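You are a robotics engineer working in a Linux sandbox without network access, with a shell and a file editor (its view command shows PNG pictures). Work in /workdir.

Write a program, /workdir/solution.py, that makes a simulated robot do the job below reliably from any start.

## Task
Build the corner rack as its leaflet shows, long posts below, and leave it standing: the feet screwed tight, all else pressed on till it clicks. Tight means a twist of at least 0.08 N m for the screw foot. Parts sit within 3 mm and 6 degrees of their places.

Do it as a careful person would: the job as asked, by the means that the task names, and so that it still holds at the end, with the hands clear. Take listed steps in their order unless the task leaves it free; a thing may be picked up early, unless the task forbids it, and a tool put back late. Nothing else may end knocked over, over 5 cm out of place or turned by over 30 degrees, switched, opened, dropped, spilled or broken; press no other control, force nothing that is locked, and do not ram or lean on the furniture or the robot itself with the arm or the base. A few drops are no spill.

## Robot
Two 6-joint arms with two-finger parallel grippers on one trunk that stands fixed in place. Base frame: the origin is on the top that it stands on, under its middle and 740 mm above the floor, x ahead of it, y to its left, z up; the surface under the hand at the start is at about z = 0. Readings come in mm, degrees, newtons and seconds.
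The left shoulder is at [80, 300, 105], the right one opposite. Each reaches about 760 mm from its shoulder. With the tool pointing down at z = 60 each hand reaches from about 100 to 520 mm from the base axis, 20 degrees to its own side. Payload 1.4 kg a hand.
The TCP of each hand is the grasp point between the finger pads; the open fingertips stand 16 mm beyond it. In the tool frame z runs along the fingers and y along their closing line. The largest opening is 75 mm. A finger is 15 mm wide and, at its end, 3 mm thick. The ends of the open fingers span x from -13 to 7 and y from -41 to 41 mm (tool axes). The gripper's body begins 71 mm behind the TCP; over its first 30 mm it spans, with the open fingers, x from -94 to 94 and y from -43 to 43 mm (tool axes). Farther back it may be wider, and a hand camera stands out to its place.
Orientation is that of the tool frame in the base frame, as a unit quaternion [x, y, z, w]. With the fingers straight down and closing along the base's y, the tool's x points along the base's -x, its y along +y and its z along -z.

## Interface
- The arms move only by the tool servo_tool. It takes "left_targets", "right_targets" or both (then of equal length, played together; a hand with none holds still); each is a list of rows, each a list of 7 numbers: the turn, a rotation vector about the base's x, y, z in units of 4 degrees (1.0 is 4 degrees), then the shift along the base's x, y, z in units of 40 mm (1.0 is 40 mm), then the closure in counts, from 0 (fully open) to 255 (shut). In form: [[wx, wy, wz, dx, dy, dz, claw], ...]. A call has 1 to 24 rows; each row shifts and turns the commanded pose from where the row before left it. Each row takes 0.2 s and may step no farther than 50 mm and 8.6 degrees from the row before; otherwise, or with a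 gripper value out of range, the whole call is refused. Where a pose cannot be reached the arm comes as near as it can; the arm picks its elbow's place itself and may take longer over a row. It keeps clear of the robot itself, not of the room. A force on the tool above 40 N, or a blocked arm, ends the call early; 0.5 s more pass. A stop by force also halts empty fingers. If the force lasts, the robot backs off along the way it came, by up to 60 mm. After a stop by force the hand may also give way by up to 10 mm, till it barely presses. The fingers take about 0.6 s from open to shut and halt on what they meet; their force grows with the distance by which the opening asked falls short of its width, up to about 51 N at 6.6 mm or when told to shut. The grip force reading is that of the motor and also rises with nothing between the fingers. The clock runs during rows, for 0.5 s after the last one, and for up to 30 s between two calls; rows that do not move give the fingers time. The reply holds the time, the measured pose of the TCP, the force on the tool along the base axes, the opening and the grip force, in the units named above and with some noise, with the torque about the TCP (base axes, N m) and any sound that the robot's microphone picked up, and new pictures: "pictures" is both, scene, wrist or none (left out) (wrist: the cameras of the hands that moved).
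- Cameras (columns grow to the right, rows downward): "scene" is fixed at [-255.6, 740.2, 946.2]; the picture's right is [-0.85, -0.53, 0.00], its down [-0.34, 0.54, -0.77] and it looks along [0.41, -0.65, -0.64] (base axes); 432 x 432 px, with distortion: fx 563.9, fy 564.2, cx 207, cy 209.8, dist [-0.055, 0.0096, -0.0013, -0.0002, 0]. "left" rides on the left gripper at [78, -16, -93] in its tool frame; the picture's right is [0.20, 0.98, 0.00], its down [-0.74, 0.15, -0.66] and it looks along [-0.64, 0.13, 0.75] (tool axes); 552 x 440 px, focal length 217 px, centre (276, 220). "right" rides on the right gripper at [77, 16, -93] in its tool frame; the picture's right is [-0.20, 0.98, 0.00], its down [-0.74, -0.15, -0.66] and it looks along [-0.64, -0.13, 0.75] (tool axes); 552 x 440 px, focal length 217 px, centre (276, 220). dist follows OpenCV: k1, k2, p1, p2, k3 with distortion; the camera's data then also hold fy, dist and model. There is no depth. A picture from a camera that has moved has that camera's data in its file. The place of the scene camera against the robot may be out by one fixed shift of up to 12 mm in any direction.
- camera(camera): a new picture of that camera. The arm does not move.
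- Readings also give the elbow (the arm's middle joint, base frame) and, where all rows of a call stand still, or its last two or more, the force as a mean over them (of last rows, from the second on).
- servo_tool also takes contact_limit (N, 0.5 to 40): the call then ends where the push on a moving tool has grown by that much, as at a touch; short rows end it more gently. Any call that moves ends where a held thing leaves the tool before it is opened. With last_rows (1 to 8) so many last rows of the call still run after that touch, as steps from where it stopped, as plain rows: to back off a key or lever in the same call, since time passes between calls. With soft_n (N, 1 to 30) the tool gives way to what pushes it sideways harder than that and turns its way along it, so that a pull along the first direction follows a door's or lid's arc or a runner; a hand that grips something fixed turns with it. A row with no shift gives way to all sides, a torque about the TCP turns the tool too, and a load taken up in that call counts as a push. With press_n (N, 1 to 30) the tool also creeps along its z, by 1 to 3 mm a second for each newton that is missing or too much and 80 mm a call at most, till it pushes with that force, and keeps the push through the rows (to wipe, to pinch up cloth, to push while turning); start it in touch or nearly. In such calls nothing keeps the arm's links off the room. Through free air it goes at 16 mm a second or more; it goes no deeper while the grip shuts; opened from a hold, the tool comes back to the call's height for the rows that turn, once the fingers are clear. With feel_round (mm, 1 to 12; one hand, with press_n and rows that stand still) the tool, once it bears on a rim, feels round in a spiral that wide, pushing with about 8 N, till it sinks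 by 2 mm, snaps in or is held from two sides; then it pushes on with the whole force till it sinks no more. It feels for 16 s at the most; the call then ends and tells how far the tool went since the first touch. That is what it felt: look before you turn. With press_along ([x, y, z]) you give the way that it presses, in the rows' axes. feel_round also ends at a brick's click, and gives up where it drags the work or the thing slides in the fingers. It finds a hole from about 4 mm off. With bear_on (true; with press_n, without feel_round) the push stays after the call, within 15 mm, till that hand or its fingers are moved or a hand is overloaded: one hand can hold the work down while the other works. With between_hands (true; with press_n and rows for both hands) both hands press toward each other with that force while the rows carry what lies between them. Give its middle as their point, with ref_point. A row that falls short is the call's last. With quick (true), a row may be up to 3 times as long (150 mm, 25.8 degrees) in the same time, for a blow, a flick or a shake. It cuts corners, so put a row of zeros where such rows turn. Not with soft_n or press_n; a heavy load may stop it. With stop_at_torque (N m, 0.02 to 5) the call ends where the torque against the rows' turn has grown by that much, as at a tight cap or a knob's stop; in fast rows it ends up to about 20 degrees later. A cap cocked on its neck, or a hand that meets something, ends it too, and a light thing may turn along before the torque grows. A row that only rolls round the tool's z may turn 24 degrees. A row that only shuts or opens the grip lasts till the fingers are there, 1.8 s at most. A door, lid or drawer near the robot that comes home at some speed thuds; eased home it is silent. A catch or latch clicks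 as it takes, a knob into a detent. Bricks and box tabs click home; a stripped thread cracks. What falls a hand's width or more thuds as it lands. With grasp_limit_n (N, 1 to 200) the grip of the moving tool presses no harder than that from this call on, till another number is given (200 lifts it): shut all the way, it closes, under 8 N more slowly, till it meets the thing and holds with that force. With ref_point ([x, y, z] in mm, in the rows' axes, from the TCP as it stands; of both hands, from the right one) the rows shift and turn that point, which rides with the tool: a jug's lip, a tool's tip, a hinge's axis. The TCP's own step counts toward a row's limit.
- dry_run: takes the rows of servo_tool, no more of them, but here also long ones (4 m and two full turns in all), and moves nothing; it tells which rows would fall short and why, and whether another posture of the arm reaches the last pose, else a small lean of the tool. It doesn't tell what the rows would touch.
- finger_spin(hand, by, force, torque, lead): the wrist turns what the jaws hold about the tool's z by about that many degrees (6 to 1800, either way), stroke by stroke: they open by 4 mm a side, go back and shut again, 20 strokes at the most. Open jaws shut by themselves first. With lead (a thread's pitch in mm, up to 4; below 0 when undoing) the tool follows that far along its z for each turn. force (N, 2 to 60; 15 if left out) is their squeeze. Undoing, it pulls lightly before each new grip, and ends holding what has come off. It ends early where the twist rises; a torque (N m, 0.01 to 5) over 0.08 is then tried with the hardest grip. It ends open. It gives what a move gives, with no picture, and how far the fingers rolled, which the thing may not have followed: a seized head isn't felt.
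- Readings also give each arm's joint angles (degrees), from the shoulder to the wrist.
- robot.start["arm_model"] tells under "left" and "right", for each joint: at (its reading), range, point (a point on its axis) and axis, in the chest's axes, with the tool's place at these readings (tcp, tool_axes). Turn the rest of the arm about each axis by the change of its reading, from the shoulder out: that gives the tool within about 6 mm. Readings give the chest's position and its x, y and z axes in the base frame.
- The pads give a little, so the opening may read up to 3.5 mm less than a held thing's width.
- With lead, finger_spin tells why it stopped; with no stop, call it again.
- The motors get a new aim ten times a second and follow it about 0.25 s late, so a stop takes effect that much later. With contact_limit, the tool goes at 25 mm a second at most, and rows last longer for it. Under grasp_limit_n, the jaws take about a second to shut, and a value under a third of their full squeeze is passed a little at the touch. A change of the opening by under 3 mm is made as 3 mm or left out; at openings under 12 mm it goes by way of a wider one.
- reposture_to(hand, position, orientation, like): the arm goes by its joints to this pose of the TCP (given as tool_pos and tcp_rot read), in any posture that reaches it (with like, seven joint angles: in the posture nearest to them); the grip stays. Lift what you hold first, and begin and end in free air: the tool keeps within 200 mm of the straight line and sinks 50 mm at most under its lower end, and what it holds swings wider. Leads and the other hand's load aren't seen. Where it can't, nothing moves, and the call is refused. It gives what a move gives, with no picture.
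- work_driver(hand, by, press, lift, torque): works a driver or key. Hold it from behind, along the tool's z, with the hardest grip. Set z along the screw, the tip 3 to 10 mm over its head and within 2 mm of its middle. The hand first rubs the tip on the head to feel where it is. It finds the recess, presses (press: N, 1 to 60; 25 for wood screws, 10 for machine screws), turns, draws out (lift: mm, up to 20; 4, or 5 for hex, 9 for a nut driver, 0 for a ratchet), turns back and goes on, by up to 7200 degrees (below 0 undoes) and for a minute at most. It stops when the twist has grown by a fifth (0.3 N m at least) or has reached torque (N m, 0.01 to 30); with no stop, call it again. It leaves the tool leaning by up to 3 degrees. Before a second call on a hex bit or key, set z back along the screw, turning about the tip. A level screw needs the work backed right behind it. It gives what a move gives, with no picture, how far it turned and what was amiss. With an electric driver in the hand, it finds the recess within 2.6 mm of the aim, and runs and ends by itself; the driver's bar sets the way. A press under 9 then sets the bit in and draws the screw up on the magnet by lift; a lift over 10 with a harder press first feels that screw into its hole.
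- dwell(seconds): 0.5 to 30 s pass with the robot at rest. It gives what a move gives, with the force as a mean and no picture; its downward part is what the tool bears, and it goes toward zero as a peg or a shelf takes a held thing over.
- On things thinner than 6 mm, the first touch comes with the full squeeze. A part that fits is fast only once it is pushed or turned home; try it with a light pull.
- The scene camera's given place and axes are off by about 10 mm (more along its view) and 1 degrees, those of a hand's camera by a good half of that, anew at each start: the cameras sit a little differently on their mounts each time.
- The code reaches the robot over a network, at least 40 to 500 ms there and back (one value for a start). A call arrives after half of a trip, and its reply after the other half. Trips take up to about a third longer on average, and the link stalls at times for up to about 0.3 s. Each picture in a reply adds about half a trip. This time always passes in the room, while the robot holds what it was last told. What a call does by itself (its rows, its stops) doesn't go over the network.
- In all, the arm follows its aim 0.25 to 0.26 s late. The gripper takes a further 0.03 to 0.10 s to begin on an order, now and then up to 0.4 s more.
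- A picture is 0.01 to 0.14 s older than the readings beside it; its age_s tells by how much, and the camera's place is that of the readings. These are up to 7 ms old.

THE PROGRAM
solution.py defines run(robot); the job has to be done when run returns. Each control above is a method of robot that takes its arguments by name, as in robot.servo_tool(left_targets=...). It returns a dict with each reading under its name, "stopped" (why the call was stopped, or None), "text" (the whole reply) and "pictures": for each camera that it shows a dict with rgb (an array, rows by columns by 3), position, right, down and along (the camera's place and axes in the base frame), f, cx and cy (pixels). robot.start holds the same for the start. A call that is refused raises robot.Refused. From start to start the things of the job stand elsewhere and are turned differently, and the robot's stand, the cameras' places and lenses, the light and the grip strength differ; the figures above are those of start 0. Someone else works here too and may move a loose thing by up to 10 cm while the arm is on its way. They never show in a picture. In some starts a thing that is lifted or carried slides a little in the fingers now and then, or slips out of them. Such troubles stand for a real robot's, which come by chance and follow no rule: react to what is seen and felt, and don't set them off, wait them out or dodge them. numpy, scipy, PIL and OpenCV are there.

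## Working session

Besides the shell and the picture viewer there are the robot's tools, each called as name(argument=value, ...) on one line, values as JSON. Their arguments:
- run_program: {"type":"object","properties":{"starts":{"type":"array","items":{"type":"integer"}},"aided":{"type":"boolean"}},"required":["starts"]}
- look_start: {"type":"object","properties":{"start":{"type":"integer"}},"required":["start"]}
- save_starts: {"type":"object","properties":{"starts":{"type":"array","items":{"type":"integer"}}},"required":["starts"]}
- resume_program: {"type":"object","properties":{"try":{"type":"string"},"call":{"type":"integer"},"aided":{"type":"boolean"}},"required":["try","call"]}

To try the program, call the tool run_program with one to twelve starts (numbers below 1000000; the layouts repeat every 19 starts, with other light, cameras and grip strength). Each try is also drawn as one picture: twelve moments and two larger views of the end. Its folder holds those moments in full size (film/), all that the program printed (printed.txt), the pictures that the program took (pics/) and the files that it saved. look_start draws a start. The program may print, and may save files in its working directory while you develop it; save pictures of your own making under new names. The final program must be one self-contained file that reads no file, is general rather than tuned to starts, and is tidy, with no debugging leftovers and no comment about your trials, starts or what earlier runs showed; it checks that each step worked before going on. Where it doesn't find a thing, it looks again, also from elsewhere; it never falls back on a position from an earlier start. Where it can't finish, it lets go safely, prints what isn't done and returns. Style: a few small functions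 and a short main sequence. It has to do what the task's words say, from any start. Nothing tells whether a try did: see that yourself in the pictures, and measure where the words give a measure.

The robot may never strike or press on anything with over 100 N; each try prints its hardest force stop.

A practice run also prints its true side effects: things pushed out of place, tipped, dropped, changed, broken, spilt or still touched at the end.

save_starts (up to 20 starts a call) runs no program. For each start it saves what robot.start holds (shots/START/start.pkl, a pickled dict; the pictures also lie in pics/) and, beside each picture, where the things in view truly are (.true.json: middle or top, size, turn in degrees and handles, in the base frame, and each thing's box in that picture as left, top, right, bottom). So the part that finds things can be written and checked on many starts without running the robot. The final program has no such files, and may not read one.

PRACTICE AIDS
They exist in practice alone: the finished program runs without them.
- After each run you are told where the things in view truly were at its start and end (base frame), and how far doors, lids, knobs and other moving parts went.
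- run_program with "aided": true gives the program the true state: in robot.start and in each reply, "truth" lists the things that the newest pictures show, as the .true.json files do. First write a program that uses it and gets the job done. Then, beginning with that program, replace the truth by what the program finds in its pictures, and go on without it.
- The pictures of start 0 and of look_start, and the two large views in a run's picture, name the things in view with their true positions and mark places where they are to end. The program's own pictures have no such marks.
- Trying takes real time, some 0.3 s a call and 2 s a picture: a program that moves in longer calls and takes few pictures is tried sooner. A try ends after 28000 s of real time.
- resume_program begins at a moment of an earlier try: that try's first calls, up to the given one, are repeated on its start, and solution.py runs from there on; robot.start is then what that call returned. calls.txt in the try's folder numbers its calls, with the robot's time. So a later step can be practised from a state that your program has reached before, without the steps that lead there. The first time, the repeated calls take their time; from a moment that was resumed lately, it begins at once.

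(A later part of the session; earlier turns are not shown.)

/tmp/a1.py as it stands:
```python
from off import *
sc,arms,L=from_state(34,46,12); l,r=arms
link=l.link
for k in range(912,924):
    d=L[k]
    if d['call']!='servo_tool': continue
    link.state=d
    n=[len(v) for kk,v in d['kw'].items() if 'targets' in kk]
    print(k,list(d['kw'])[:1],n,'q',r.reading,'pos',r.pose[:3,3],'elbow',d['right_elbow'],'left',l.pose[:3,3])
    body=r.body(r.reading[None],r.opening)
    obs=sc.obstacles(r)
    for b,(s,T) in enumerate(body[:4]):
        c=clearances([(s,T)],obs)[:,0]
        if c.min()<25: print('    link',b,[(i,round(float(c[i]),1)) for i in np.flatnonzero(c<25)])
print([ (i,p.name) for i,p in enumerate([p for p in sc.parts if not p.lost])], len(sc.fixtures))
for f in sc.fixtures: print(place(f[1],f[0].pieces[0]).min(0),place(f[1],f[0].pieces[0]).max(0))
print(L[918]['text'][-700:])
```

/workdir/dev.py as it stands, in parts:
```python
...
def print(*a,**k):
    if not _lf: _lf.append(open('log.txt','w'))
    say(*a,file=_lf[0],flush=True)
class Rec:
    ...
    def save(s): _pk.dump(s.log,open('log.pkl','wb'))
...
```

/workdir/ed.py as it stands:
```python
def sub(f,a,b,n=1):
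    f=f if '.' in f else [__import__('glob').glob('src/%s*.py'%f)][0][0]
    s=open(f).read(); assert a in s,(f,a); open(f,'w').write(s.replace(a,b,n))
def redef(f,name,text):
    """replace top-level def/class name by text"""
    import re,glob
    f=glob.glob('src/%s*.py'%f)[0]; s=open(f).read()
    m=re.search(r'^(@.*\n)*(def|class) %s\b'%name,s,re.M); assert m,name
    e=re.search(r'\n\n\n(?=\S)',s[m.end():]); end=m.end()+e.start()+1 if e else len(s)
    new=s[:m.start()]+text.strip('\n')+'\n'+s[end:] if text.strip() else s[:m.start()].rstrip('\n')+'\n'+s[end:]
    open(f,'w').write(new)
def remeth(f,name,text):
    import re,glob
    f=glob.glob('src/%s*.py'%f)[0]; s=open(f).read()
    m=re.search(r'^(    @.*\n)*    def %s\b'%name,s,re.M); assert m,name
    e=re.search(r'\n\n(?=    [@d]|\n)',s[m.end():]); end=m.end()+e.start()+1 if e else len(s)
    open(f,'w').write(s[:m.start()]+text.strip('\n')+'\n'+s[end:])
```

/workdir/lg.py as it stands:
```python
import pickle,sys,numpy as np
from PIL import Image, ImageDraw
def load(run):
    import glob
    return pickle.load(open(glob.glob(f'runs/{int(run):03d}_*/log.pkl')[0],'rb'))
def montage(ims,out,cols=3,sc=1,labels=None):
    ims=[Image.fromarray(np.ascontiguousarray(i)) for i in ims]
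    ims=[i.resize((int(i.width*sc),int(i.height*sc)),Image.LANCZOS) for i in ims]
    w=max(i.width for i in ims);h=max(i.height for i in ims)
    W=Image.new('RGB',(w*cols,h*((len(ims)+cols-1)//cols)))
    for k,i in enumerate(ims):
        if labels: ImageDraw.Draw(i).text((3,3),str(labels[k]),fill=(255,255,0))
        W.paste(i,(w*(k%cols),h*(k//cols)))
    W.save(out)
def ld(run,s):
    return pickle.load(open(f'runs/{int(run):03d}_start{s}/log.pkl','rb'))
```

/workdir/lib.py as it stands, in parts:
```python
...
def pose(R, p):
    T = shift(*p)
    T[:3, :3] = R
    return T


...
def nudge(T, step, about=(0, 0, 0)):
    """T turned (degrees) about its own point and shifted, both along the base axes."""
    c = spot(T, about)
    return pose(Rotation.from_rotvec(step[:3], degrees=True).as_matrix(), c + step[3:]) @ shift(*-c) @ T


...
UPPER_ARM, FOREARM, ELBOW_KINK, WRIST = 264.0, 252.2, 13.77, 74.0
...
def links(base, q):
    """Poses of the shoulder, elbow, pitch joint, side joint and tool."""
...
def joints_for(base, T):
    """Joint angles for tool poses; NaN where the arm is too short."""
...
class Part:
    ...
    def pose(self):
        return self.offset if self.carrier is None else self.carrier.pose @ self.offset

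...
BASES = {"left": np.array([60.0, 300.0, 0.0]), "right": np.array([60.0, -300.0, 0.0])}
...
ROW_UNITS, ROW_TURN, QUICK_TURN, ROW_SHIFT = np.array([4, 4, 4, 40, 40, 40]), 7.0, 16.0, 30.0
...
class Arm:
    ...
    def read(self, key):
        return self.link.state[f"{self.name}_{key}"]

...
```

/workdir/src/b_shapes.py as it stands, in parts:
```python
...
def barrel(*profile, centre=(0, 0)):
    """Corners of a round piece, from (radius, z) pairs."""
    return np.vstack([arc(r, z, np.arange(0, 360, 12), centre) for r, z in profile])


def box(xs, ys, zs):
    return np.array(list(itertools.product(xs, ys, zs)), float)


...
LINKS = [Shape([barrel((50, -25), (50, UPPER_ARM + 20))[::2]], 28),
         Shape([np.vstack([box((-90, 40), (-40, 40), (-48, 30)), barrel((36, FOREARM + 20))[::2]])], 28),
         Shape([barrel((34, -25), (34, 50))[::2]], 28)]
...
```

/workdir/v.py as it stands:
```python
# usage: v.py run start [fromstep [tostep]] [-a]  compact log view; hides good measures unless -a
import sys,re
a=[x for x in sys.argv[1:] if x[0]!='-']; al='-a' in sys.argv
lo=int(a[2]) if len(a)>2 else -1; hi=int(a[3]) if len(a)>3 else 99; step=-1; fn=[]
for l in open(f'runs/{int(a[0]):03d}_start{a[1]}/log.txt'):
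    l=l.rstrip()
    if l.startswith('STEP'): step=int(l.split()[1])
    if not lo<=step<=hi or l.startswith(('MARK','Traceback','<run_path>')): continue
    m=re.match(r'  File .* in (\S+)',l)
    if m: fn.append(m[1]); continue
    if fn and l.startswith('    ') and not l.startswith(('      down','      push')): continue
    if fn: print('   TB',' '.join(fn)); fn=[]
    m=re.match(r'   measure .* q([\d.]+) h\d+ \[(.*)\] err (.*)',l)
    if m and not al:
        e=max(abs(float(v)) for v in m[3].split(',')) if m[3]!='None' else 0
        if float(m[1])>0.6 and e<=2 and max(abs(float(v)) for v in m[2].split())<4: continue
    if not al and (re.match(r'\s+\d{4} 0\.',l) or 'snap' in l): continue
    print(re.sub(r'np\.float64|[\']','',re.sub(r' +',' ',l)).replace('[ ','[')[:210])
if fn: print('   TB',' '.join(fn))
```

```bash
cd /workdir; cat src/d_find.py
```

```text
# ---------------------------------------------------------------- finding the block and the small parts

RANDOM = np.random.default_rng(0)
VOXEL = 3.0
FLAT, STANDING, ANY_WAY = [0.2, 0.2, 4, 5, 5, 0.3], [4, 4, 4, 3, 3, 0.3], [6, 6, 6, 4, 4, 4]


def top_view(shots, xs, ys, z):
    """Tones against the table's on a level, as the median of the pictures that show each point."""
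    points = np.stack(grid(xs, ys, [z]), 1)
    tones = np.ma.masked_all((len(shots), len(points), 3))
    for layer, shot in zip(tones, shots):
        seen = shot.sees(points)
        layer[seen] = sample(shot.tones, shot.project(points[seen])) - shot.arm.table_tone
    return np.ma.median(tones, axis=0).filled(0).reshape(len(xs), len(ys), 3)


def look_up(volume, low, points):
    """A voxel volume's values at points; zero outside it."""
    cells = np.rint((points - low) / VOXEL).astype(int)
    inside = ((cells >= 0) & (cells < volume.shape)).all(-1)
    return volume[tuple(np.moveaxis(cells * inside[..., None], -1, 0))] * inside


def climb(score, poses, freedom, keep=120):
    """Improves the best of many poses by random steps. Returns them best first, with their scores."""
    poses = poses[np.argsort(-np.concatenate([score(chunk) for chunk in np.array_split(poses, 20)]))[:keep]]
    for size in np.geomspace(8, 1, 14):
        steps = RANDOM.normal(size=(16 * len(poses), 6)) * freedom * size
        steps[:len(poses)] = 0
        tried = np.tile(poses, (16, 1, 1))
        tried[:, :3, :3] = Rotation.from_rotvec(steps[:, :3], degrees=True).as_matrix() @ tried[:, :3, :3]
        tried[:, :3, 3] += steps[:, 3:]
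        scores = score(tried).reshape(16, -1)
        poses = tried.reshape(16, -1, 4, 4)[scores.argmax(0), np.arange(len(poses))]
    order = np.argsort(-scores.max(0))
    return poses[order], scores.max(0)[order]


def find_block(shots):
    """The fit of the block: a rectangle that is browner than the table around it and dark at its holes."""
    low = np.array([40.0, -660, 0])
    tones = top_view(shots, np.arange(low[0], 660, VOXEL), np.arange(low[1], 100, VOXEL), BLOCK_TOP)[:, :, None]
    brown, dark = np.clip(tones @ [0.75, -1, 0], 0, 0.25), np.clip(gaussian_filter(tones @ BLACK, 1.5), 0.3, 1)
    inner, outer = [BLOCK.edges[:320:3, :3] * [1 + d / 142, 1 + d / 84, 0] for d in (-7, 9)]
    holes = np.stack(grid(list(BLOCK_ROWS.values()), BLOCK_COLUMNS, [0]), 1)

    def score(poses):
        contrast = look_up(brown, low, place(poses, inner)) - look_up(brown, low, place(poses, outer))
        return contrast.mean(-1) + 0.3 * look_up(dark, low, place(poses, holes)).mean(-1)

    x, y, yaw = grid(np.arange(180, 520, 12), np.arange(-540, -100, 12), np.arange(0, 360, 6))
    best = climb(score, shift(x, y) @ turn(2, yaw), [0, 0, 0.4, 1, 1, 0])[0][0]
    return Fit(BLOCK, best, best_views(shots, BLOCK, best, (), 6), FLAT, spans=(6, 5, 4, 3, 2, 1.5))


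def tinted(shot, tint):
    """The pixels of a part's colour, with its highlights filled in."""
    mask = (shot.tones - shot.arm.table_tone) @ tint > (0.22 if tint is BRASS else 0.6)
    return cv2.erode(cv2.dilate(mask.astype("u1"), np.ones((7, 7))), np.ones((5, 5)))


def silhouette(shot, shape, T):
    """The pixels that a shape covers, and a few more around."""
    mask = np.zeros(SIZE[::-1], "u1")
    for piece in shape.pieces:
        cv2.fillConvexPoly(mask, cv2.convexHull(np.clip(shot.project(place(T, piece)), -3000, 3000).astype("i4")), 1)
    return cv2.dilate(mask, np.ones((11, 11)))


def on_mask(shot, mask, points):
    return look_up(mask.T, 0, shot.project(points) * VOXEL) > 0


class Cloud:
    """The voxels of a region that have a colour in the pictures that show them, known things left out."""

    def __init__(self, shots, tint, low, high, known):
        axes = [np.arange(a, b, VOXEL) for a, b in zip(low, high)]
        points, self.shots, self.low, self.size = np.stack(grid(*axes), 1), shots, np.array(low), list(map(len, axes))
        votes = np.array([on_mask(s, tinted(s, tint), points) for s in shots])
        self.likely = votes.sum(0) >= 2
        self.points, self.votes = points[self.likely], votes[:, self.likely]
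        self.seen = np.array([s.sees(self.points, known) for s in shots])
        for shape, T in known:
            if shape.tint is tint:
                self.remove(shape, T)

    def remove(self, shape, T):
        self.seen &= ~np.array([on_mask(s, silhouette(s, shape, T), self.points) for s in self.shots])

    def search(self, shape):
        """Distinct poses at which a shape fills the cloud, best first."""
        share = np.clip(2 * (self.votes & self.seen).sum(0) / (self.seen.sum(0) + 1.0) - 0.7, 0, 1)
        if (share > 0.3).sum() < 10:
            return []
        volume, count = np.zeros(self.size), 40000
        volume.ravel()[self.likely] = share
        core = shape.middle + RANDOM.uniform(-1, 1, (8000, 3)) * shape.half
        core, volume = core[shape.distance(core) < -1.5][:60], gaussian_filter(volume, 0.7)
        yaw, tilt = RANDOM.uniform(0, 360, (2, count))
        poses = shift(*RANDOM.choice(self.points[share > 0.3], count).T) @ turn(2, yaw) @ turn(1, tilt)
        poses, scores = climb(lambda T: look_up(volume, self.low, place(T, core - shape.middle)).mean(-1),
                              poses @ shift(*(shape.middle - RANDOM.choice(core, count)).T), [2, 2, 2, 0.6, 0.6, 0.6])
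        found = []
        for T in poses[scores > 0.15] @ shift(*-shape.middle):
            if all(shape.distance(place(inv(other) @ T, core)).mean() > 1 for other in found):
                found.append(T)
        return found[:4]


def rested(shape, T):
    """A pose in which a small part nearly lies on the table, made to lie there on its nearest broad side."""
    corners = np.vstack(shape.pieces)
    if shape.tint is None or shape is RAIL and lean(T) < 30 or place(T, corners)[:, 2].min() > 3.5:
        return T
    hull = ConvexHull(corners)
    a, b, c = corners[hull.simplices.T]
    areas = norm(np.cross(b - a, c - a))
    sides = hull.equations[areas > areas.max() / 8, :3] @ T[:3, :3].T
    down = sides[sides[:, 2].argmin()]
    T = nudge(T, np.r_[np.degrees(np.cross(down, -UP)) * (down[2] < -0.99), 0, 0, 0], shape.middle)
    return shift(z=-place(T, corners)[:, 2].min()) @ T


def best_views(shots, shape, T, blockers, count):
    """The pictures that show the most of a part, and largest."""
    points = place(T, shape.skin[::len(shape.skin) // 30 + 1])
    worth = [s.sees(points, blockers).mean() / norm(s.camera[:3, 3] - points.mean(0)) for s in shots]
    return [shots[k] for k in np.argsort(worth)[::-1][:count]]


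def find_loose(shape, cloud, blockers):
    """The fit of the best match of a shape in a cloud, or None."""
    fits = []
    for T in cloud.search(shape):
        views, guesses, doubt = best_views(cloud.shots, shape, T, blockers, 4), [T], ANY_WAY
        if shape in (FOOT, FINIAL):
            ways = [np.eye(4), turn(0, 180), *turn(2, np.arange(0, 360, 30)) @ turn(1, 90)]
            guesses = [rested(shape, shift(*spot(T, shape.middle)) @ way @ shift(*-shape.middle)) for way in ways]
            doubt = [1, 1, 15, 4, 4, 3]
        fit = max((Fit(shape, guess, views, doubt, blockers, (4, 3, 2, 1.5)) for guess in guesses), key=lambda f: f.quality)
        fits.append(Fit(shape, fit.pose, views, doubt, blockers))
        if fits[-1].quality > 0.62:
            break
    return max((f for f in fits if f.quality > 0.42 and f.hits > 40), key=lambda f: f.quality, default=None)


def solid(corners):
    return Shape([corners], 500), np.eye(4)


TABLE = solid(box((-300, 900), (-900, 900), (-100, 0)))


def find_fixtures(shots, trays):
    """The wall on the right, the leaflet, the ground of the kit beyond the trays and the robot's stand."""
    xs, ys = np.arange(80, 640, 2.0), np.arange(-660, 120, 2.0)
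    pale = top_view(shots, xs, ys, 0) @ BRASS < -0.1
    table_edge = ys[(pale[xs < 200].mean(0) > 0.5) & (ys < -430)].max(initial=-660)
    foot = xs[(pale[:, np.abs(ys + 140) < 100].mean(1) > 0.7) & (xs > 520)].min(initial=620) - 3
    sheet = ys[(pale[np.abs(xs - foot - 12) < 6].mean(0) < 0.5) & (ys < -140)].max(initial=-660) - 4
    kit = max(place(T, TRAY.skin)[:, 1].max() for T in trays.values()) + 25
    return [solid(box((-300, 900), (-900, table_edge - 5), (0, 900))),
            solid(np.vstack([box((foot, 760), (sheet, 700), [0]), box((foot + 165, 760), (sheet, 700), [330])])),
            solid(box((130, 700), (kit, 700), (0, 60))), solid(barrel((55, 0), (55, 700))),
            *[solid(box((-40, 100), (y - 105, y + 105), (0, 20))) for y in (-300, 300)],
            *[solid(barrel((55, 0), (55, 150), centre=(60, y))) for y in (-300, 300)]]
```

```bash
cd /workdir; grep -l "leant" runs/*/log.txt; cat > /tmp/a2.py <<'E'
from off import *
import glob,re
# all postures with q2<-30 or q3>140 in run 34, and leant flags
for f in sorted(glob.glob('runs/*/log.txt')):
    t=open(f).read()
    if 'leant' not in t: continue
    run,st=re.match(r'runs/(\d+)_start(\d+)',f).groups()
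    L=ld(int(run),int(st))
    for k,d in enumerate(L):
        m=[kk for kk in d if 'leant' in kk]
        if m:
            n='right' if 'right' in m[0] else 'left'
            print(run,st,k,m[0],np.array(d[n+'_joint angles']),d[n+'_elbow'],d[n+'_tool_pos'])
E
PYTHONPATH=. python3 /tmp/a2.py | head -40
```

```text
runs/030_start0/log.txt
runs/032_start0/log.txt
runs/032_start25/log.txt
runs/034_start46/log.txtTraceback (most recent call last):
  File "/tmp/a2.py", line 1, in <module>
    from off import *
  File "/workdir/off.py", line 2, in <module>
    import os,pickle,time,numpy as np,cv2
ModuleNotFoundError: No module named 'cv2'
```

View /workdir/runs/034_start46/film.png

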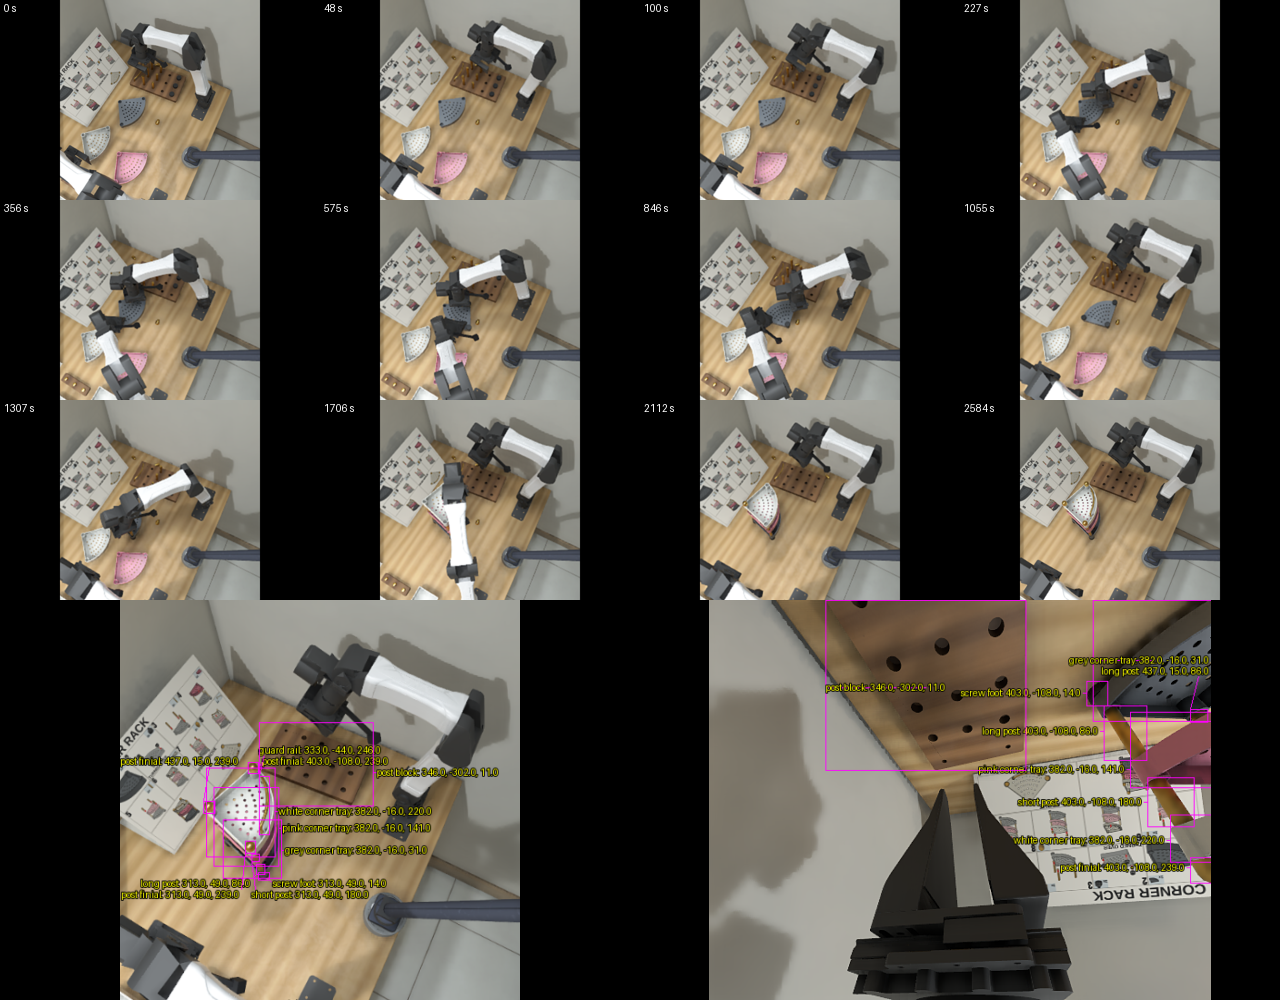

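```bash
cd /workdir; echo $PYTHONPATH; cp /tmp/a2.py ta.py; python3 ta.py | cut -c1-200| head -40; python3 /tmp/a1.py 2>&1 | tail -1
```

```text
030 0 266 the right upper arm leant on something, up to 9 N [ 34.4  22.1   0.   96.1  61.9  87.5 -97.8] [158.9, -232.0, 350.0] [385.4, -121.2, 44.6]
030 0 268 the right upper arm leant on something, up to 18 N [21.4 22.1  0.  96.2 61.7 87.7 97.6] [170.8, -257.0, 350.0] [385.1, -119.1, 47.6]
030 0 269 the right upper arm leant on something, up to 7 N [ 34.4  22.    0.   96.1  61.9  87.5 -98. ] [157.9, -233.1, 350.0] [384.9, -121.5, 45.3]
030 0 271 the right upper arm leant on something, up to 13 N [21.3 21.8  0.  96.7 61.3 87.6 97.8] [170.0, -257.0, 349.9] [385.3, -118.7, 47.7]
030 0 272 the right upper arm leant on something, up to 7 N [ 34.3  22.    0.   96.   62.   87.4 -98.1] [158.0, -233.0, 350.1] [385.6, -121.7, 45.4]
030 0 275 the right upper arm leant on something, up to 14 N [21.5 21.8  0.  96.5 61.5 88.2 97.8] [170.1, -256.8, 350.1] [385.4, -119.3, 47.8]
030 0 276 the right upper arm leant on something, up to 9 N [ 34.7  22.2   0.   95.9  61.9  87.6 -97.7] [158.0, -232.0, 349.1] [385.2, -119.5, 45.1]
030 0 278 the right upper arm leant on something, up to 16 N [21.5 22.3  0.  95.9 62.  88.1 97.7] [171.9, -256.1, 349.0] [385.6, -119.1, 47.7]
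030 0 279 the right upper arm leant on something, up to 6 N [ 34.4  21.8   0.   96.1  62.   87.4 -98.4] [157.2, -232.9, 350.1] [385.3, -120.8, 46.6]
030 0 281 the right upper arm leant on something, up to 8 N [21.5 22.   0.  96.2 61.7 87.5 97.6] [171.1, -256.0, 350.0] [385.2, -117.3, 48.8]
030 0 282 the right upper arm leant on something, up to 8 N [ 34.5  21.6   0.   96.4  61.8  87.5 -98.3] [157.0, -232.8, 350.0] [384.4, -120.9, 46.3]
030 0 285 the right upper arm leant on something, up to 11 N [21.5 22.1  0.  96.1 61.8 87.8 97.5] [171.2, -256.0, 350.0] [385.3, -117.9, 48.5]
030 0 286 the right upper arm leant on something, up to 8 N [ 34.7  22.2   0.   95.6  62.5  87.7 -97.8] [157.9, -232.1, 349.8] [384.4, -120.0, 46.3]
030 0 288 the right upper arm leant on something, up to 6 N [21.4 22.   0.  96.1 61.8 87.8 97.2] [170.8, -257.0, 349.9] [385.2, -118.7, 48.7]
030 0 289 the right upper arm leant on something, up to 6 N [ 34.6  21.7   0.   96.   62.1  87.6 -98.2] [157.1, -233.1, 350.1] [384.8, -120.3, 47.4]
030 0 291 the right upper arm leant on something, up to 7 N [21.7 22.1  0.  95.9 62.  87.8 97.8] [171.1, -256.0, 350.0] [384.9, -116.9, 48.9]
030 0 292 the right upper arm leant on something, up to 5 N [ 34.5  21.8   0.   95.9  62.2  87.5 -98.2] [157.1, -233.0, 349.8] [384.8, -120.5, 47.2]
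030 0 295 the right upper arm leant on something, up to 12 N [28.3 33.1  0.  79.2 67.6 87.8 -0.8] [204.8, -222.0, 325.9] [383.2, -119.7, 48.0]
030 0 303 the right upper arm leant on something, up to 7 N [ 34.6  21.6   0.   96.1  62.2  87.5 -98.4] [157.0, -232.9, 350.1] [384.1, -120.3, 47.7]
030 0 309 the right upper arm leant on something, up to 8 N [ 31.2  31.4   0.   81.9  66.3  87.7 -28.4] [195.1, -218.0, 330.3] [383.3, -121.0, 47.4]
030 0 310 the right upper arm leant on something, up to 6 N [ 29.9  32.5   0.   80.3  66.9  87.7 -16. ] [199.9, -219.0, 328.0] [383.5, -120.4, 47.5]
032 0 695 the right forearm leant on something, up to 9 N [ 58.3 -46.4   0.  145.2  55.2  95.4 -85.2] [-30.0, -446.0, 287.0] [204.8, -178.0, 95.6]
032 0 779 the right forearm leant on something, up to 31 N [ 56.4 -44.7   0.  117.8  73.5 107.7 -61.1] [-32.1, -438.0, 293.0] [218.5, -219.3, 225.5]
032 0 809 the right forearm leant on something, up to 20 N [ 13.1 -30.2   0.  110.4  70.4  92.  -42.1] [-50.0, -326.2, 333.0] [269.9, -287.2, 210.2]
032 25 1124 the right forearm leant on something, up to 39 N [  39.9  -33.8    0.   143.2   74.1   84.  -110.5] [-38.0, -381.0, 324.0] [170.9, -238.4, 55.1]
032 25 1126 the right forearm leant on something, up to 42 N [  39.5  -33.7    0.   143.6   73.7   84.1 -110.6] [-38.1, -379.8, 325.0] [171.2, -239.2, 53.1]
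032 25 1129 the right forearm leant on something, up to 6 N [  38.6  -33.6    0.   136.2   81.4   84.1 -111.4] [-39.0, -379.0, 325.2] [172.5, -240.6, 85.9]
032 25 1153 the right forearm leant on something, up to 42 N [  39.7  -33.7    0.   143.    74.3   84.2 -110.9] [-36.9, -381.1, 325.0] [171.6, -238.7, 56.2]
032 25 1156 the right forearm leant on something, up to 6 N [  39.3  -33.3    0.   135.3   82.1   84.3 -111.4] [-37.1, -379.0, 326.3] [172.4, -239.2, 89.3]
032 25 1157 the right forearm leant on something, up to 5 N [-1.1 -9.7  0.  96.5 75.  86.8 -1. ] [34.9, -300.0, 365.0] [310.1, -296.0, 197.0]
032 25 1180 the right forearm leant on something, up to 19 N [  40.4  -33.5    0.   142.9   74.3   83.5 -113.2] [-35.9, -381.1, 325.2] [170.3, -234.3, 55.9]
032 25 1182 the right forearm leant on something, up to 23 N [  40.4  -33.5    0.   143.2   74.2   83.4 -113.2] [-35.9, -381.1, 325.2] [169.8, -234.6, 54.9]
032 25 1183 the right forearm leant on something, up to 15 N [  40.4  -33.5    0.   143.2   74.2   83.4 -113.2] [-35.9, -381.1, 325.2] [169.7, -234.6, 54.8]
032 25 1184 the right forearm leant on something, up to 17 N [  40.4  -33.5    0.   143.2   74.2   83.4 -113.2] [-35.9, -381.1, 325.2] [169.7, -234.7, 54.8]
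032 25 1185 the right forearm leant on something, up to 17 N [  40.2  -33.1    0.   135.8   81.9   83.5 -113.9] [-35.2, -380.0, 326.1] [170.0, -234.7, 86.6]
032 25 1186 the right forearm leant on something, up to 8 N [ -0.5 -10.    0.   96.8  75.1  87.3  -1.1] [34.2, -300.0, 365.0] [308.1, -294.9, 196.5]
032 25 1205 the right forearm leant on something, up to 22 N [ 26.1 -41.3   0.  122.7  75.   67.5 -18.9] [-79.1, -368.0, 302.7] [158.4, -195.7, 169.2]
032 25 1223 the right forearm leant on something, up to 40 N [ 37.7 -33.1   0.  116.3  81.8  89.8  67. ] [-38.0, -376.0, 326.0] [159.7, -171.3, 178.4]
032 25 1508 the right forearm leant on something, up to 15 N [ 29.3 -38.8   0.  122.3  73.6  87.4  61.1] [-67.2, -371.0, 310.9] [180.6, -179.3, 170.4]
032 25 1510 the right forearm leant on something, up to 14 N [-1.3 -9.8  0.  96.4 74.8 86.6 -0.2] [35.2, -299.0, 365.0] [311.1, -295.9, 198.1]
chest axes: [[1.0, 0.0, 0.0], [0.0, 1.0, -0.0001], [0.0, 0.0001, 1.0]]
```

```bash
cd /workdir; cat > ta.py <<'E'
from off import *
import glob,re
L=ld(34,46)
# commanded path in call 918/919 relative to reading before
def cmd(L,k,n='right'):
    d=next(L[j] for j in range(k-1,0,-1) if 'left_tool_pos' in L[j])
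    T=pose(Rotation.from_quat(d[n+'_tcp_rot']).as_matrix(),d[n+'_tool_pos']); out=[]
    for r in L[k]['kw'][n+'_targets']:
        T=nudge(T,np.array(r[:6])*ROW_UNITS); out.append(joints_for(BASES[n],T))
    return np.array(out)
for k in (918,919,921): print(k); print(cmd(L,k)[::2]); print(cmd(L,k)[-1],L[k]['right_joint angles'])
rows=[]
for f in sorted(glob.glob('runs/03[34]*/log.pkl')):
    run,st=re.match(r'runs/(\d+)_start(\d+)',f).groups()
    L=ld(int(run),int(st))
    for k,d in enumerate(L):
        for n in ('left','right'):
            q=d.get(n+'_joint angles')
            if q and (q[3]>141 or q[1]<-38) and n+'_targets' in d.get('kw',{}): rows.append((q[3],q[1],q[0],q[4],n,st,k,d[n+'_elbow'][1],any('leant' in kk for kk in d)))
for r in sorted(rows)[::-1][:30]: print(r)
E
python3 ta.py
```

```text
918
[[ 58.5 -15.  119.9  55.   27.4  49.9]
 [ 55.3 -17.6 122.8  51.4  21.1  37.9]
 [ 52.  -20.3 125.8  47.9  14.9  26. ]
 [ 48.8 -22.9 128.8  44.3   8.6  14. ]
 [ 45.6 -25.6 131.7  40.7   2.4   2. ]
 [ 42.4 -28.3 134.7  37.2  -3.8 -10. ]
 [ 39.1 -31.1 137.7  33.5 -10.1 -22. ]
 [ 35.9 -33.9 140.7  29.9 -16.3 -33.9]
 [ 32.7 -36.7 143.8  26.2 -22.5 -45.9]
 [ 29.4 -39.5 146.8  22.6 -28.8 -57.9]
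 [ 26.1 -42.4 149.9  18.9 -35.2 -69.8]
 [ 24.1 -45.6 150.9  22.6 -37.4 -72.3]]
[ 23.8 -47.4 150.4  28.2 -36.4 -68.8] [23.3, -45.0, 0.0, 150.3, 28.0, 52.5, -69.4]
919
[[ 22.8 -46.8 150.   33.4 -36.8 -66.1]
 [ 22.3 -48.6 149.6  38.7 -36.1 -62.7]]
[ 22.3 -48.6 149.6  38.7 -36.1 -62.7] [21.8, -47.6, 0.0, 149.8, 39.1, 54.3, -62.2]
921
[[ 20.1 -44.9 146.2  41.5 -33.7 -58. ]
 [ 16.6 -39.5 139.1  46.5 -29.6 -49.7]
 [ 13.2 -34.1 132.1  51.3 -25.4 -41.3]
 [  9.9 -28.7 125.1  56.1 -21.1 -32.8]
 [  6.7 -23.4 118.2  60.8 -16.8 -24.4]
 [  3.5 -18.1 111.2  65.5 -12.4 -15.9]
 [  0.4 -12.8 104.3  70.1  -7.9  -7.4]
 [ -2.7  -7.6  97.5  74.7  -3.4   1.1]]
[-2.7 -7.6 97.5 74.7 -3.4  1.1] [-0.2, -8.6, 0.0, 95.6, 75.8, 88.9, 0.6]
(160.1, -20.7, 47.2, -66.8, 'left', '54', 421, 353.9, False)
(159.5, -37.9, 27.4, -43.5, 'right', '40', 412, -365.0, False)
(157.3, -30.4, -6.4, 44.1, 'right', '40', 919, -286.9, False)
(157.3, -30.8, -6.4, 44.1, 'right', '40', 920, -287.0, False)
(157.2, -30.6, -6.4, 44.1, 'right', '40', 921, -287.1, False)
(157.1, -30.1, -6.2, 44.3, 'right', '40', 918, -288.1, False)
(156.9, -53.1, -11.5, -25.4, 'right', '47', 793, -262.0, False)
(156.5, -28.8, 26.1, 40.5, 'right', '54', 935, -347.0, False)
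(156.4, -45.3, -29.1, -34.7, 'right', '53', 806, -218.0, False)
(156.3, -14.5, 49.2, -68.6, 'left', '54', 423, 334.8, False)
(156.3, -28.4, 25.7, 40.7, 'right', '54', 937, -345.9, False)
(156.3, -28.5, 25.8, 40.7, 'right', '54', 936, -345.9, False)
(156.3, -29.3, 26.3, 41.0, 'right', '54', 934, -348.0, False)
(155.9, -29.5, 26.4, 41.7, 'right', '54', 933, -348.9, False)
(155.6, -14.9, 49.2, -67.8, 'left', '54', 424, 336.1, False)
(155.3, -29.5, 26.1, 42.6, 'right', '54', 932, -347.9, False)
(154.9, -25.8, -51.5, 18.7, 'right', '53', 812, -226.1, False)
(154.8, -24.9, -51.0, 18.6, 'right', '53', 814, -229.0, False)
(154.8, -24.9, -51.2, 18.6, 'right', '53', 813, -229.0, False)
(154.7, -24.9, -51.2, 18.6, 'right', '53', 815, -229.0, False)
(154.7, -30.0, 26.1, 43.7, 'right', '54', 931, -348.9, False)
(154.6, -24.2, -51.4, 17.5, 'right', '53', 818, -230.8, False)
(154.6, -24.7, -51.2, 18.6, 'right', '53', 816, -229.0, False)
(154.6, -24.7, -51.3, 18.6, 'right', '53', 817, -229.0, False)
(154.5, -29.2, 33.4, -45.7, 'right', '40', 411, -359.9, False)
(154.5, -29.2, 33.4, -45.7, 'right', '40', 410, -359.9, False)
(154.4, -29.1, 33.3, -45.9, 'right', '40', 402, -359.9, False)
(154.2, -30.5, 26.1, 44.6, 'right', '54', 930, -350.1, False)
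(154.0, -41.6, -17.8, -32.3, 'right', '53', 805, -252.0, False)
(154.0, -41.6, -17.8, -32.3, 'right', '53', 804, -253.2, False)
```

```bash
cd /workdir; ls runs/034_start46/film | head -20; cat > ta.py <<'E'
from off import *
import glob,re
rows=[]
for f in sorted(glob.glob('runs/03[0-4]*/log.pkl')):
    run,st=re.match(r'runs/(\d+)_start(\d+)',f).groups()
    s=sorted(glob.glob(f'runs/{run}_start{st}/state_*.pkl'))
    if not s: continue
    wall=pickle.load(open(s[0],'rb'))['fixtures'][0][:,1].max()
    L=ld(int(run),int(st))
    for k,d in enumerate(L):
        q=d.get('right_joint angles')
        if q and 'right_targets' in d.get('kw',{}):
            e=d['right_elbow']; dist=e[1]-wall
            lean_=[kk for kk in d if 'forearm leant' in kk]
            if dist<110 or lean_:
                F=links(BASES['right'],[q[0],q[1],q[3],0,0,0])[1]; n=-F[1,:3]
                rows.append((round(dist),run,st,k,round(wall),np.round(e),(n*100).round(),len(d['kw']['right_targets']),lean_[0][-5:] if lean_ else ''))
last=None
for r in sorted(rows,key=lambda r:r[0])[:70]:
    print(*r)
E
python3 ta.py
```

```text
00_0s.png
01_48s.png
02_100s.png
03_227s.png
04_356s.png
05_575s.png
06_846s.png
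07_1055s.png
08_1307s.png
09_1706s.png
10_2112s.png
11_2584s.png
58 032 0 695 -504 [ -30. -446.  287.] [ -7. -53. -85.] 24 o 9 N
62 032 32 470 -454 [  -4. -392.  334.] [ 11. -57. -81.] 23 
63 032 0 747 -504 [ -14. -441.  299.] [-26. -47. -85.] 24 
63 032 32 480 -454 [  -0. -391.  335.] [ 15. -55. -82.] 8 
65 032 32 472 -454 [   1. -389.  337.] [ 18. -55. -82.] 7 
66 032 0 779 -504 [ -32. -438.  293.] [-42. -55. -72.] 13  31 N
67 031 12 1016 -454 [ -35. -387.  323.] [  5. -74. -67.] 13 
67 032 0 760 -504 [ -27. -437.  296.] [-18. -53. -83.] 24 
69 031 12 1299 -454 [ -62. -385.  308.] [  1. -82. -57.] 14 
69 032 1 941 -554 [  89. -485.  268.] [-24.  15. -96.] 5 
69 032 28 1208 -454 [  17. -385.  342.] [ -2. -45. -89.] 22 
71 031 0 761 -504 [  11. -433.  314.] [-29. -35. -89.] 24 
71 032 0 721 -504 [  10. -433.  313.] [ -4. -35. -94.] 24 
71 032 25 1124 -452 [ -38. -381.  324.] [  6. -77. -64.] 24  39 N
71 032 25 1153 -452 [ -37. -381.  325.] [  6. -77. -64.] 24  42 N
71 032 25 1154 -452 [ -37. -381.  325.] [  6. -77. -64.] 2 
71 032 25 1155 -452 [ -37. -381.  325.] [  6. -77. -64.] 3 
71 032 25 1180 -452 [ -36. -381.  325.] [  6. -76. -64.] 24  19 N
71 032 25 1182 -452 [ -36. -381.  325.] [  7. -76. -64.] 7  23 N
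71 032 25 1183 -452 [ -36. -381.  325.] [  7. -76. -64.] 2  15 N
71 032 25 1184 -452 [ -36. -381.  325.] [  7. -76. -64.] 3  17 N
71 032 32 473 -454 [   6. -383.  341.] [ 26. -54. -80.] 7 
72 032 25 1126 -452 [ -38. -380.  325.] [  7. -77. -63.] 6  42 N
72 032 25 1127 -452 [ -38. -380.  325.] [  7. -77. -63.] 2 
72 032 25 1128 -452 [ -38. -380.  325.] [  7. -77. -63.] 3 
72 032 25 1185 -452 [ -35. -380.  326.] [ -1. -76. -65.] 5  17 N
72 032 32 444 -454 [ -45. -382.  320.] [ 14. -79. -60.] 7 
72 032 32 474 -454 [   6. -382.  341.] [ 27. -55. -79.] 2 
72 032 32 475 -454 [   6. -382.  341.] [ 27. -55. -79.] 2 
72 032 32 476 -454 [   6. -382.  341.] [ 26. -55. -79.] 2 
72 032 32 477 -454 [   6. -382.  341.] [ 26. -55. -79.] 2 
72 032 32 478 -454 [   6. -382.  341.] [ 26. -55. -79.] 2 
72 032 32 479 -454 [   6. -382.  341.] [ 26. -55. -79.] 6 
73 032 0 778 -504 [ -42. -431.  292.] [-43. -61. -66.] 24 
73 032 24 930 -554 [  21. -481.  272.] [-13. -21. -97.] 16 
73 032 25 1129 -452 [ -39. -379.  325.] [ -1. -78. -62.] 5 o 6 N
73 032 25 1156 -452 [ -37. -379.  326.] [ -2. -77. -63.] 5 o 6 N
74 032 0 802 -504 [ -49. -430.  289.] [-21. -64. -74.] 24 
74 032 32 445 -454 [ -61. -380.  311.] [  3. -83. -55.] 5 
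75 032 28 1210 -454 [  34. -379.  348.] [ -7. -31. -95.] 8 
76 032 25 1223 -452 [ -38. -376.  326.] [-21. -79. -57.] 8  40 N
77 032 1 940 -554 [  48. -477.  281.] [-17.  -7. -98.] 3 
77 032 24 1132 -554 [  -2. -477.  268.] [-12. -33. -94.] 22 
77 032 32 516 -454 [ -71. -377.  305.] [ 11. -86. -49.] 5 
78 032 0 722 -504 [  29. -426.  323.] [ 18. -24. -95.] 6 
78 032 1 922 -554 [  52. -476.  281.] [-21.  -5. -98.] 3 
78 032 1 938 -554 [  47. -476.  281.] [-16.  -7. -98.] 3 
78 032 1 939 -554 [  48. -476.  281.] [-16.  -7. -98.] 2 
78 032 25 589 -452 [  19. -374.  347.] [-10. -49. -87.] 9 
78 032 3 889 -554 [  49. -476.  282.] [-39.  -6. -92.] 4 
79 032 0 696 -504 [  28. -425.  323.] [ 18. -25. -95.] 7 
79 032 1 934 -554 [  48. -475.  283.] [-20.  -7. -98.] 3 
79 032 1 935 -554 [  48. -475.  283.] [-19.  -7. -98.] 3 
79 032 1 936 -554 [  48. -475.  282.] [-18.  -7. -98.] 3 
79 032 1 937 -554 [  48. -475.  282.] [-17.  -7. -98.] 3 
79 032 32 524 -454 [ -71. -375.  306.] [ 11. -87. -48.] 3 
79 032 32 525 -454 [ -71. -375.  306.] [ 11. -87. -49.] 3 
80 032 1 933 -554 [  48. -474.  284.] [-20.  -7. -98.] 3 
80 032 25 1149 -452 [ -57. -372.  317.] [-17. -85. -49.] 7 
81 032 1 927 -554 [  49. -473.  285.] [-23.  -6. -97.] 3 
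81 032 1 928 -554 [  48. -473.  285.] [-23.  -7. -97.] 3 
81 032 1 929 -554 [  49. -473.  285.] [-21.  -6. -98.] 3 
81 032 1 930 -554 [  47. -473.  285.] [-21.  -7. -97.] 2 
81 032 1 931 -554 [  48. -473.  284.] [-22.  -7. -97.] 2 
81 032 1 932 -554 [  48. -473.  284.] [-22.  -7. -97.] 3 
81 032 25 1508 -452 [ -67. -371.  311.] [-17. -87. -46.] 23  15 N
81 032 32 679 -454 [ -90. -373.  291.] [-20. -90. -39.] 23 
82 032 0 748 -504 [  30. -422.  325.] [ 18. -24. -95.] 7 
82 032 32 514 -454 [ -68. -372.  309.] [ 12. -87. -48.] 18 
83 032 25 487 -452 [   3. -369.  345.] [-13. -64. -76.] 10 
```

```bash
cd /workdir; python3 - <<'E'
from PIL import Image
a=Image.open('runs/034_start46/film/11_2584s.png'); print(a.size)
b=Image.open('shots/6/pics/000_scene.png'); c=Image.open('shots/8/pics/000_scene.png')
W=Image.new('RGB',(1500,750)); W.paste(b.resize((750,750)),(0,0)); W.paste(c.resize((750,750)),(750,0)); W.save('m.png')
E
```

```text
(640, 400)
```

View /workdir/m.png

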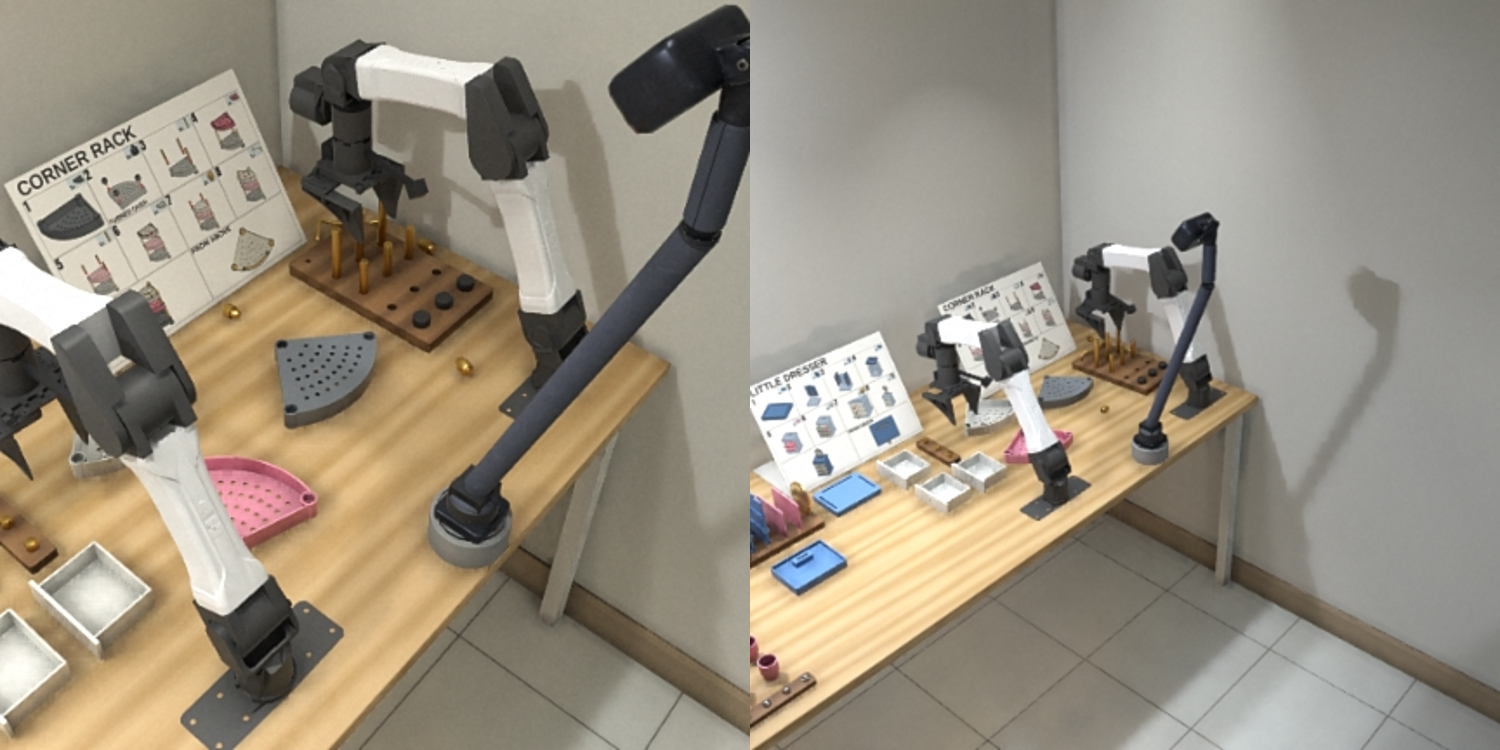

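```bash
cd /workdir; python3 - <<'E'
from ed import *
sub('b',"barrel((36, FOREARM + 20))[::2]])], 28),","barrel((36, FOREARM + 20))[::2]]), box((-12, 12), (-96, 96), (-12, 12))], 28),")
E
grep -n "LINKS = " -A3 src/b_shapes.py; python3 v.py 34 42 12 15 | cut -c1-170 | head -90
```

```text
162:LINKS = [Shape([barrel((50, -25), (50, UPPER_ARM + 20))[::2]], 28),
163-         Shape([np.vstack([box((-90, 40), (-40, 40), (-48, 30)), barrel((36, FOREARM + 20))[::2]]), box((-12, 12), (-96, 96), (-12, 12))], 28),
164-         Shape([barrel((34, -25), (34, 50))[::2]], 28)]
165-
STEP 12 finial call 733 t 1543.8
== finial right [326.8 -366.7 23.5] 3.9 tilt 44
 gripped finial at 19.2 of 21.0 [0. 0. -0.1 0.4 0.1 1.1]
 together finial [(0, r, 0.89, 32, 1,7,-2), (0, l, 0.91, 20, -0,-1,0), (1, r, 0.78, 187, -0,2,-0), (1, l, 0.6, 424, -0,-2,0)]
 [0.1 -3.3 0.1 -0.4 -0.4 -0.9 0. 0.3 0.3 -1.3 1.3 0.6 0. 0. 0. 0. 0. 0. ] 1.2
 down 2.0 [0.7 -1.4 -0.2 0.7 -0.1 10.4] [1.0, 0.4, 4.0]
 together finial [(0, r, 1.0, 34, 0,5,-1), (0, l, 0.63, 12, 2,2,2), (1, r, 0.82, 199, -1,1,-0), (1, l, 0.66, 750, 1,-1,-0)]
 [-0.2 -2.7 0.1 -0.4 0.2 0.8 0. 0.1 -0. 0.3 -0. 0.3 0. 0. 0. 0. 0. 0. ] 0.4
 down 2.0 [1.3 -1.1 0.1 0.9 2.3 9.6] [1.2, 0.6, 4.9]
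 together finial [(0, r, 0.94, 33, -0,6,-2), (0, l, 0.64, 14, 2,3,2), (1, r, 0.85, 225, -1,0,-1), (1, l, 0.62, 735, 2,-0,-1)]
 [0.7 0.2 -0.4 0.5 -0.2 0. -0. -0. 0.3 0.5 0.8 -0.4 0. 0. 0. 0. 0. 0. ] 0.7
 down 2.0 [1. -0.6 0.1 0.7 0.7 10. ] [1.4, 1.0, 3.7]
 together finial [(0, r, 1.0, 34, -1,6,-2), (0, l, 0.8, 16, -1,-1,1), (1, r, 0.83, 222, -1,1,-1), (1, l, 0.66, 469, -1,-2,-1)]
 [-0.1 -0.2 -0.1 -0.3 0.2 0.5 -0.1 0.1 0. -0.5 -0.3 -0. 0. 0. 0. 0. 0. 0. ] 0.4
 down 2.0 [1.1 -0.9 0.1 0.6 2.6 9.3] [-3.2, -2.2, -1.6]
the finial does not go into its socket; trying again
 down 2.0 [-0.3 -0.5 0. 1.9 -1.6 9.6] [-1.0, 0.9, 6.9]
 seek: lost [] 3
== finial right [327.8 -367.4 23.8] 4.0 tilt 44
 gripped finial at 19.2 of 21.0 [0.4 -0.1 0.2 0.4 0.9 -1.1]
 together finial [(0, r, 1.0, 39, -0,5,-2), (0, l, 0.71, 20, 2,2,2), (1, r, 0.78, 188, -2,2,-0), (1, l, 0.64, 740, 1,0,-0)]
 [0.2 -4.2 -0.1 0.8 -0.1 1.1 -0.1 0.4 0.5 0.5 0.8 0.5 0. 0. 0. 0. 0. 0. ] 0.7
 down 2.0 [1.2 -1.4 0.2 1. 2.3 10.1] [0.4, 0.0, 5.2]
 together finial [(0, r, 1.0, 38, -0,4,-1), (0, l, 0.66, 19, 1,3,3), (1, r, 0.83, 203, -1,1,-0), (1, l, 0.66, 711, 1,-0,-0)]
 [0.4 -1.2 -0.3 -0. 0. 0.4 0.1 -0.1 0.1 0.9 0.4 0.3 0. 0. 0. 0. 0. 0. ] 0.5
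 down 2.0 [1.2 -1.2 0.1 1.1 1.9 9.7] [1.2, -0.1, 5.0]
 together finial [(0, r, 0.97, 38, -0,4,-2), (0, l, 0.64, 16, 0,1,2), (1, r, 0.84, 221, -1,0,-0), (1, l, 0.65, 719, 2,-1,-0)]
 [0.2 -0.8 -0.2 0.2 0. 0.4 -0.1 0.1 0.3 0.6 -0.1 -0.1 0. 0. 0. 0. 0. 0. ] 0.2
 down 2.0 [1.5 -1.1 0.4 1.1 2.5 9.5] [1.3, 0.1, 5.3]
 together finial [(0, r, 0.97, 37, -1,5,-2), (0, l, 0.56, 14, -1,7,8), (1, r, 0.81, 202, -1,1,-0), (1, l, 0.69, 649, 1,-1,-0)]
 [0.1 0.2 -0.1 -0.1 -0. -0. -0.1 -0. 0.2 0.1 0.5 -0.2 0. 0. 0. 0. 0. 0. ] 0.0
 down 2.0 [1.5 -0.9 0.3 0.5 2.1 9.9] [1.0, 1.4, 5.2]
the finial does not go into its socket; trying again
 down 2.0 [-0.6 -0.3 0.2 1.6 -1. 9.9] [-1.6, 0.8, 5.8]
 seek: lost [] 6
== finial right [327.2 -367.1 24. ] 4.3 tilt 36
 gripped finial at 19.2 of 21.0 [0.3 -0. 0.2 0.3 -0.2 0.6]
 together finial [(0, r, 1.0, 34, 0,4,-2), (0, l, 0.7, 16, 2,0,0), (1, r, 0.93, 178, -1,1,-0), (1, l, 0.67, 688, 2,-1,-1)]
 [0.3 -3.3 -0.1 -0.2 -0.2 -0.2 0. 0.3 0.4 -1.7 2.9 0.6 0. 0. 0. 0. 0. 0. ] 0.9
 down -7.0 [1.4 -1.4 -0.1 2. 1.5 1.4] [1.6, 1.6, 4.5]
 push 18 True [0.2 0.2 0.2 -0.3 2.2 -0.9] [-0.1, 0.2, -0.2] 10.9
STEP 13 finial call 948 t 1949.8
== finial left [321.2 105.5 10.4] 6.8 tilt 72
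 measure finial q0.88 h56 [-0.1 0.2 0.7 -2.1 -1.4 -0.1] err -3,0,-1
 gripped finial at 19.2 of 21.0 [0.1 0. -0.1 -0.6 0.3 0.2]
 together finial [(0, l, 0.72, 26, -2,-4,1), (0, r, 0.88, 30, -1,2,1), (1, l, 0.77, 72, -0,-3,-1), (1, r, 0.79, 399, 0,2,-0)]
 [0. 1. 0.2 0.8 -0.1 -1.2 0.2 0.4 0.1 1.6 -2.3 0.6 -0.2 -0.4 0.3 0.5 2.9 0.6] 3.6
 down -4.0 [-1.3 -0.7 -0.4 -1. -0.8 3.8] [3.3, -0.6, 2.5]
 push 18 True [0.7 0. 0.6 0.5 -0.4 -1. ] [-0.6, -0.3, -0.6] 13.4
STEP 14 finial call 977 t 2010.3
 relocate finial right [276.7 -422.2 10.4] [181.7 112.5 10.4] [17.4 15.7 15.8 17.1]
 measure finial q0.58 h34 [0. 0. -1.4 -0.5 0.2 -0. ] err -1,0,-1
 gripped finial at 20.8 of 22.6 [-0.1 -0.3 -0.2 -0.2 -0.2 0.5]
 down -7.0 [0.2 -0.1 0.2 -0.6 0.9 -0.3] [-0.1, 0.3, 2.7]
 measure finial q0.72 h43 [-0.3 0.3 8.5 -1. -1.9 -0. ] err -1,-0,-1
== finial left [180.8 110.6 10.4] 5.2 tilt 80
 gripped finial at 19.5 of 21.0 [-0. 0.1 0.2 0.5 -0.3 0.9]
 together finial [(0, l, 0.91, 31, -1,-5,2), (1, l, 0.5, 213, -0,-1,-0)]
 [0. 2.2 -0.3 -0.9 0. 0.7 0.3 -0.1 -0.9 -0.8 -1.4 0.9 0. 0. 0. 0. 0. 0. ] 0.9
 down -4.0 [-0.7 -0.9 -0. 0.9 -0.4 3.3] [1.2, -0.1, 3.3]
 push 18 True [0.3 0.5 0.2 -0.9 -0.2 -1.3] [-0.1, 0.9, -0.1] 16.9
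STEP 15 guard rail call 1041 t 2153.2
there is no better place for the guard rail; trying again
 seek: lost [] 6
there is no better place for the guard rail; trying again
 seek: lost [] 3
there is no better place for the guard rail; trying again
 seek: lost [] 3
there is no better place for the guard rail; trying again
 seek: lost [] 6
there is no better place for the guard rail; trying again
 seek: lost [] 3
there is no better place for the guard rail; trying again
 seek: lost [] 6
there is no better place for the guard rail; trying again
   TB run experiment persist persist press_on put_in take_for lay_ready
```

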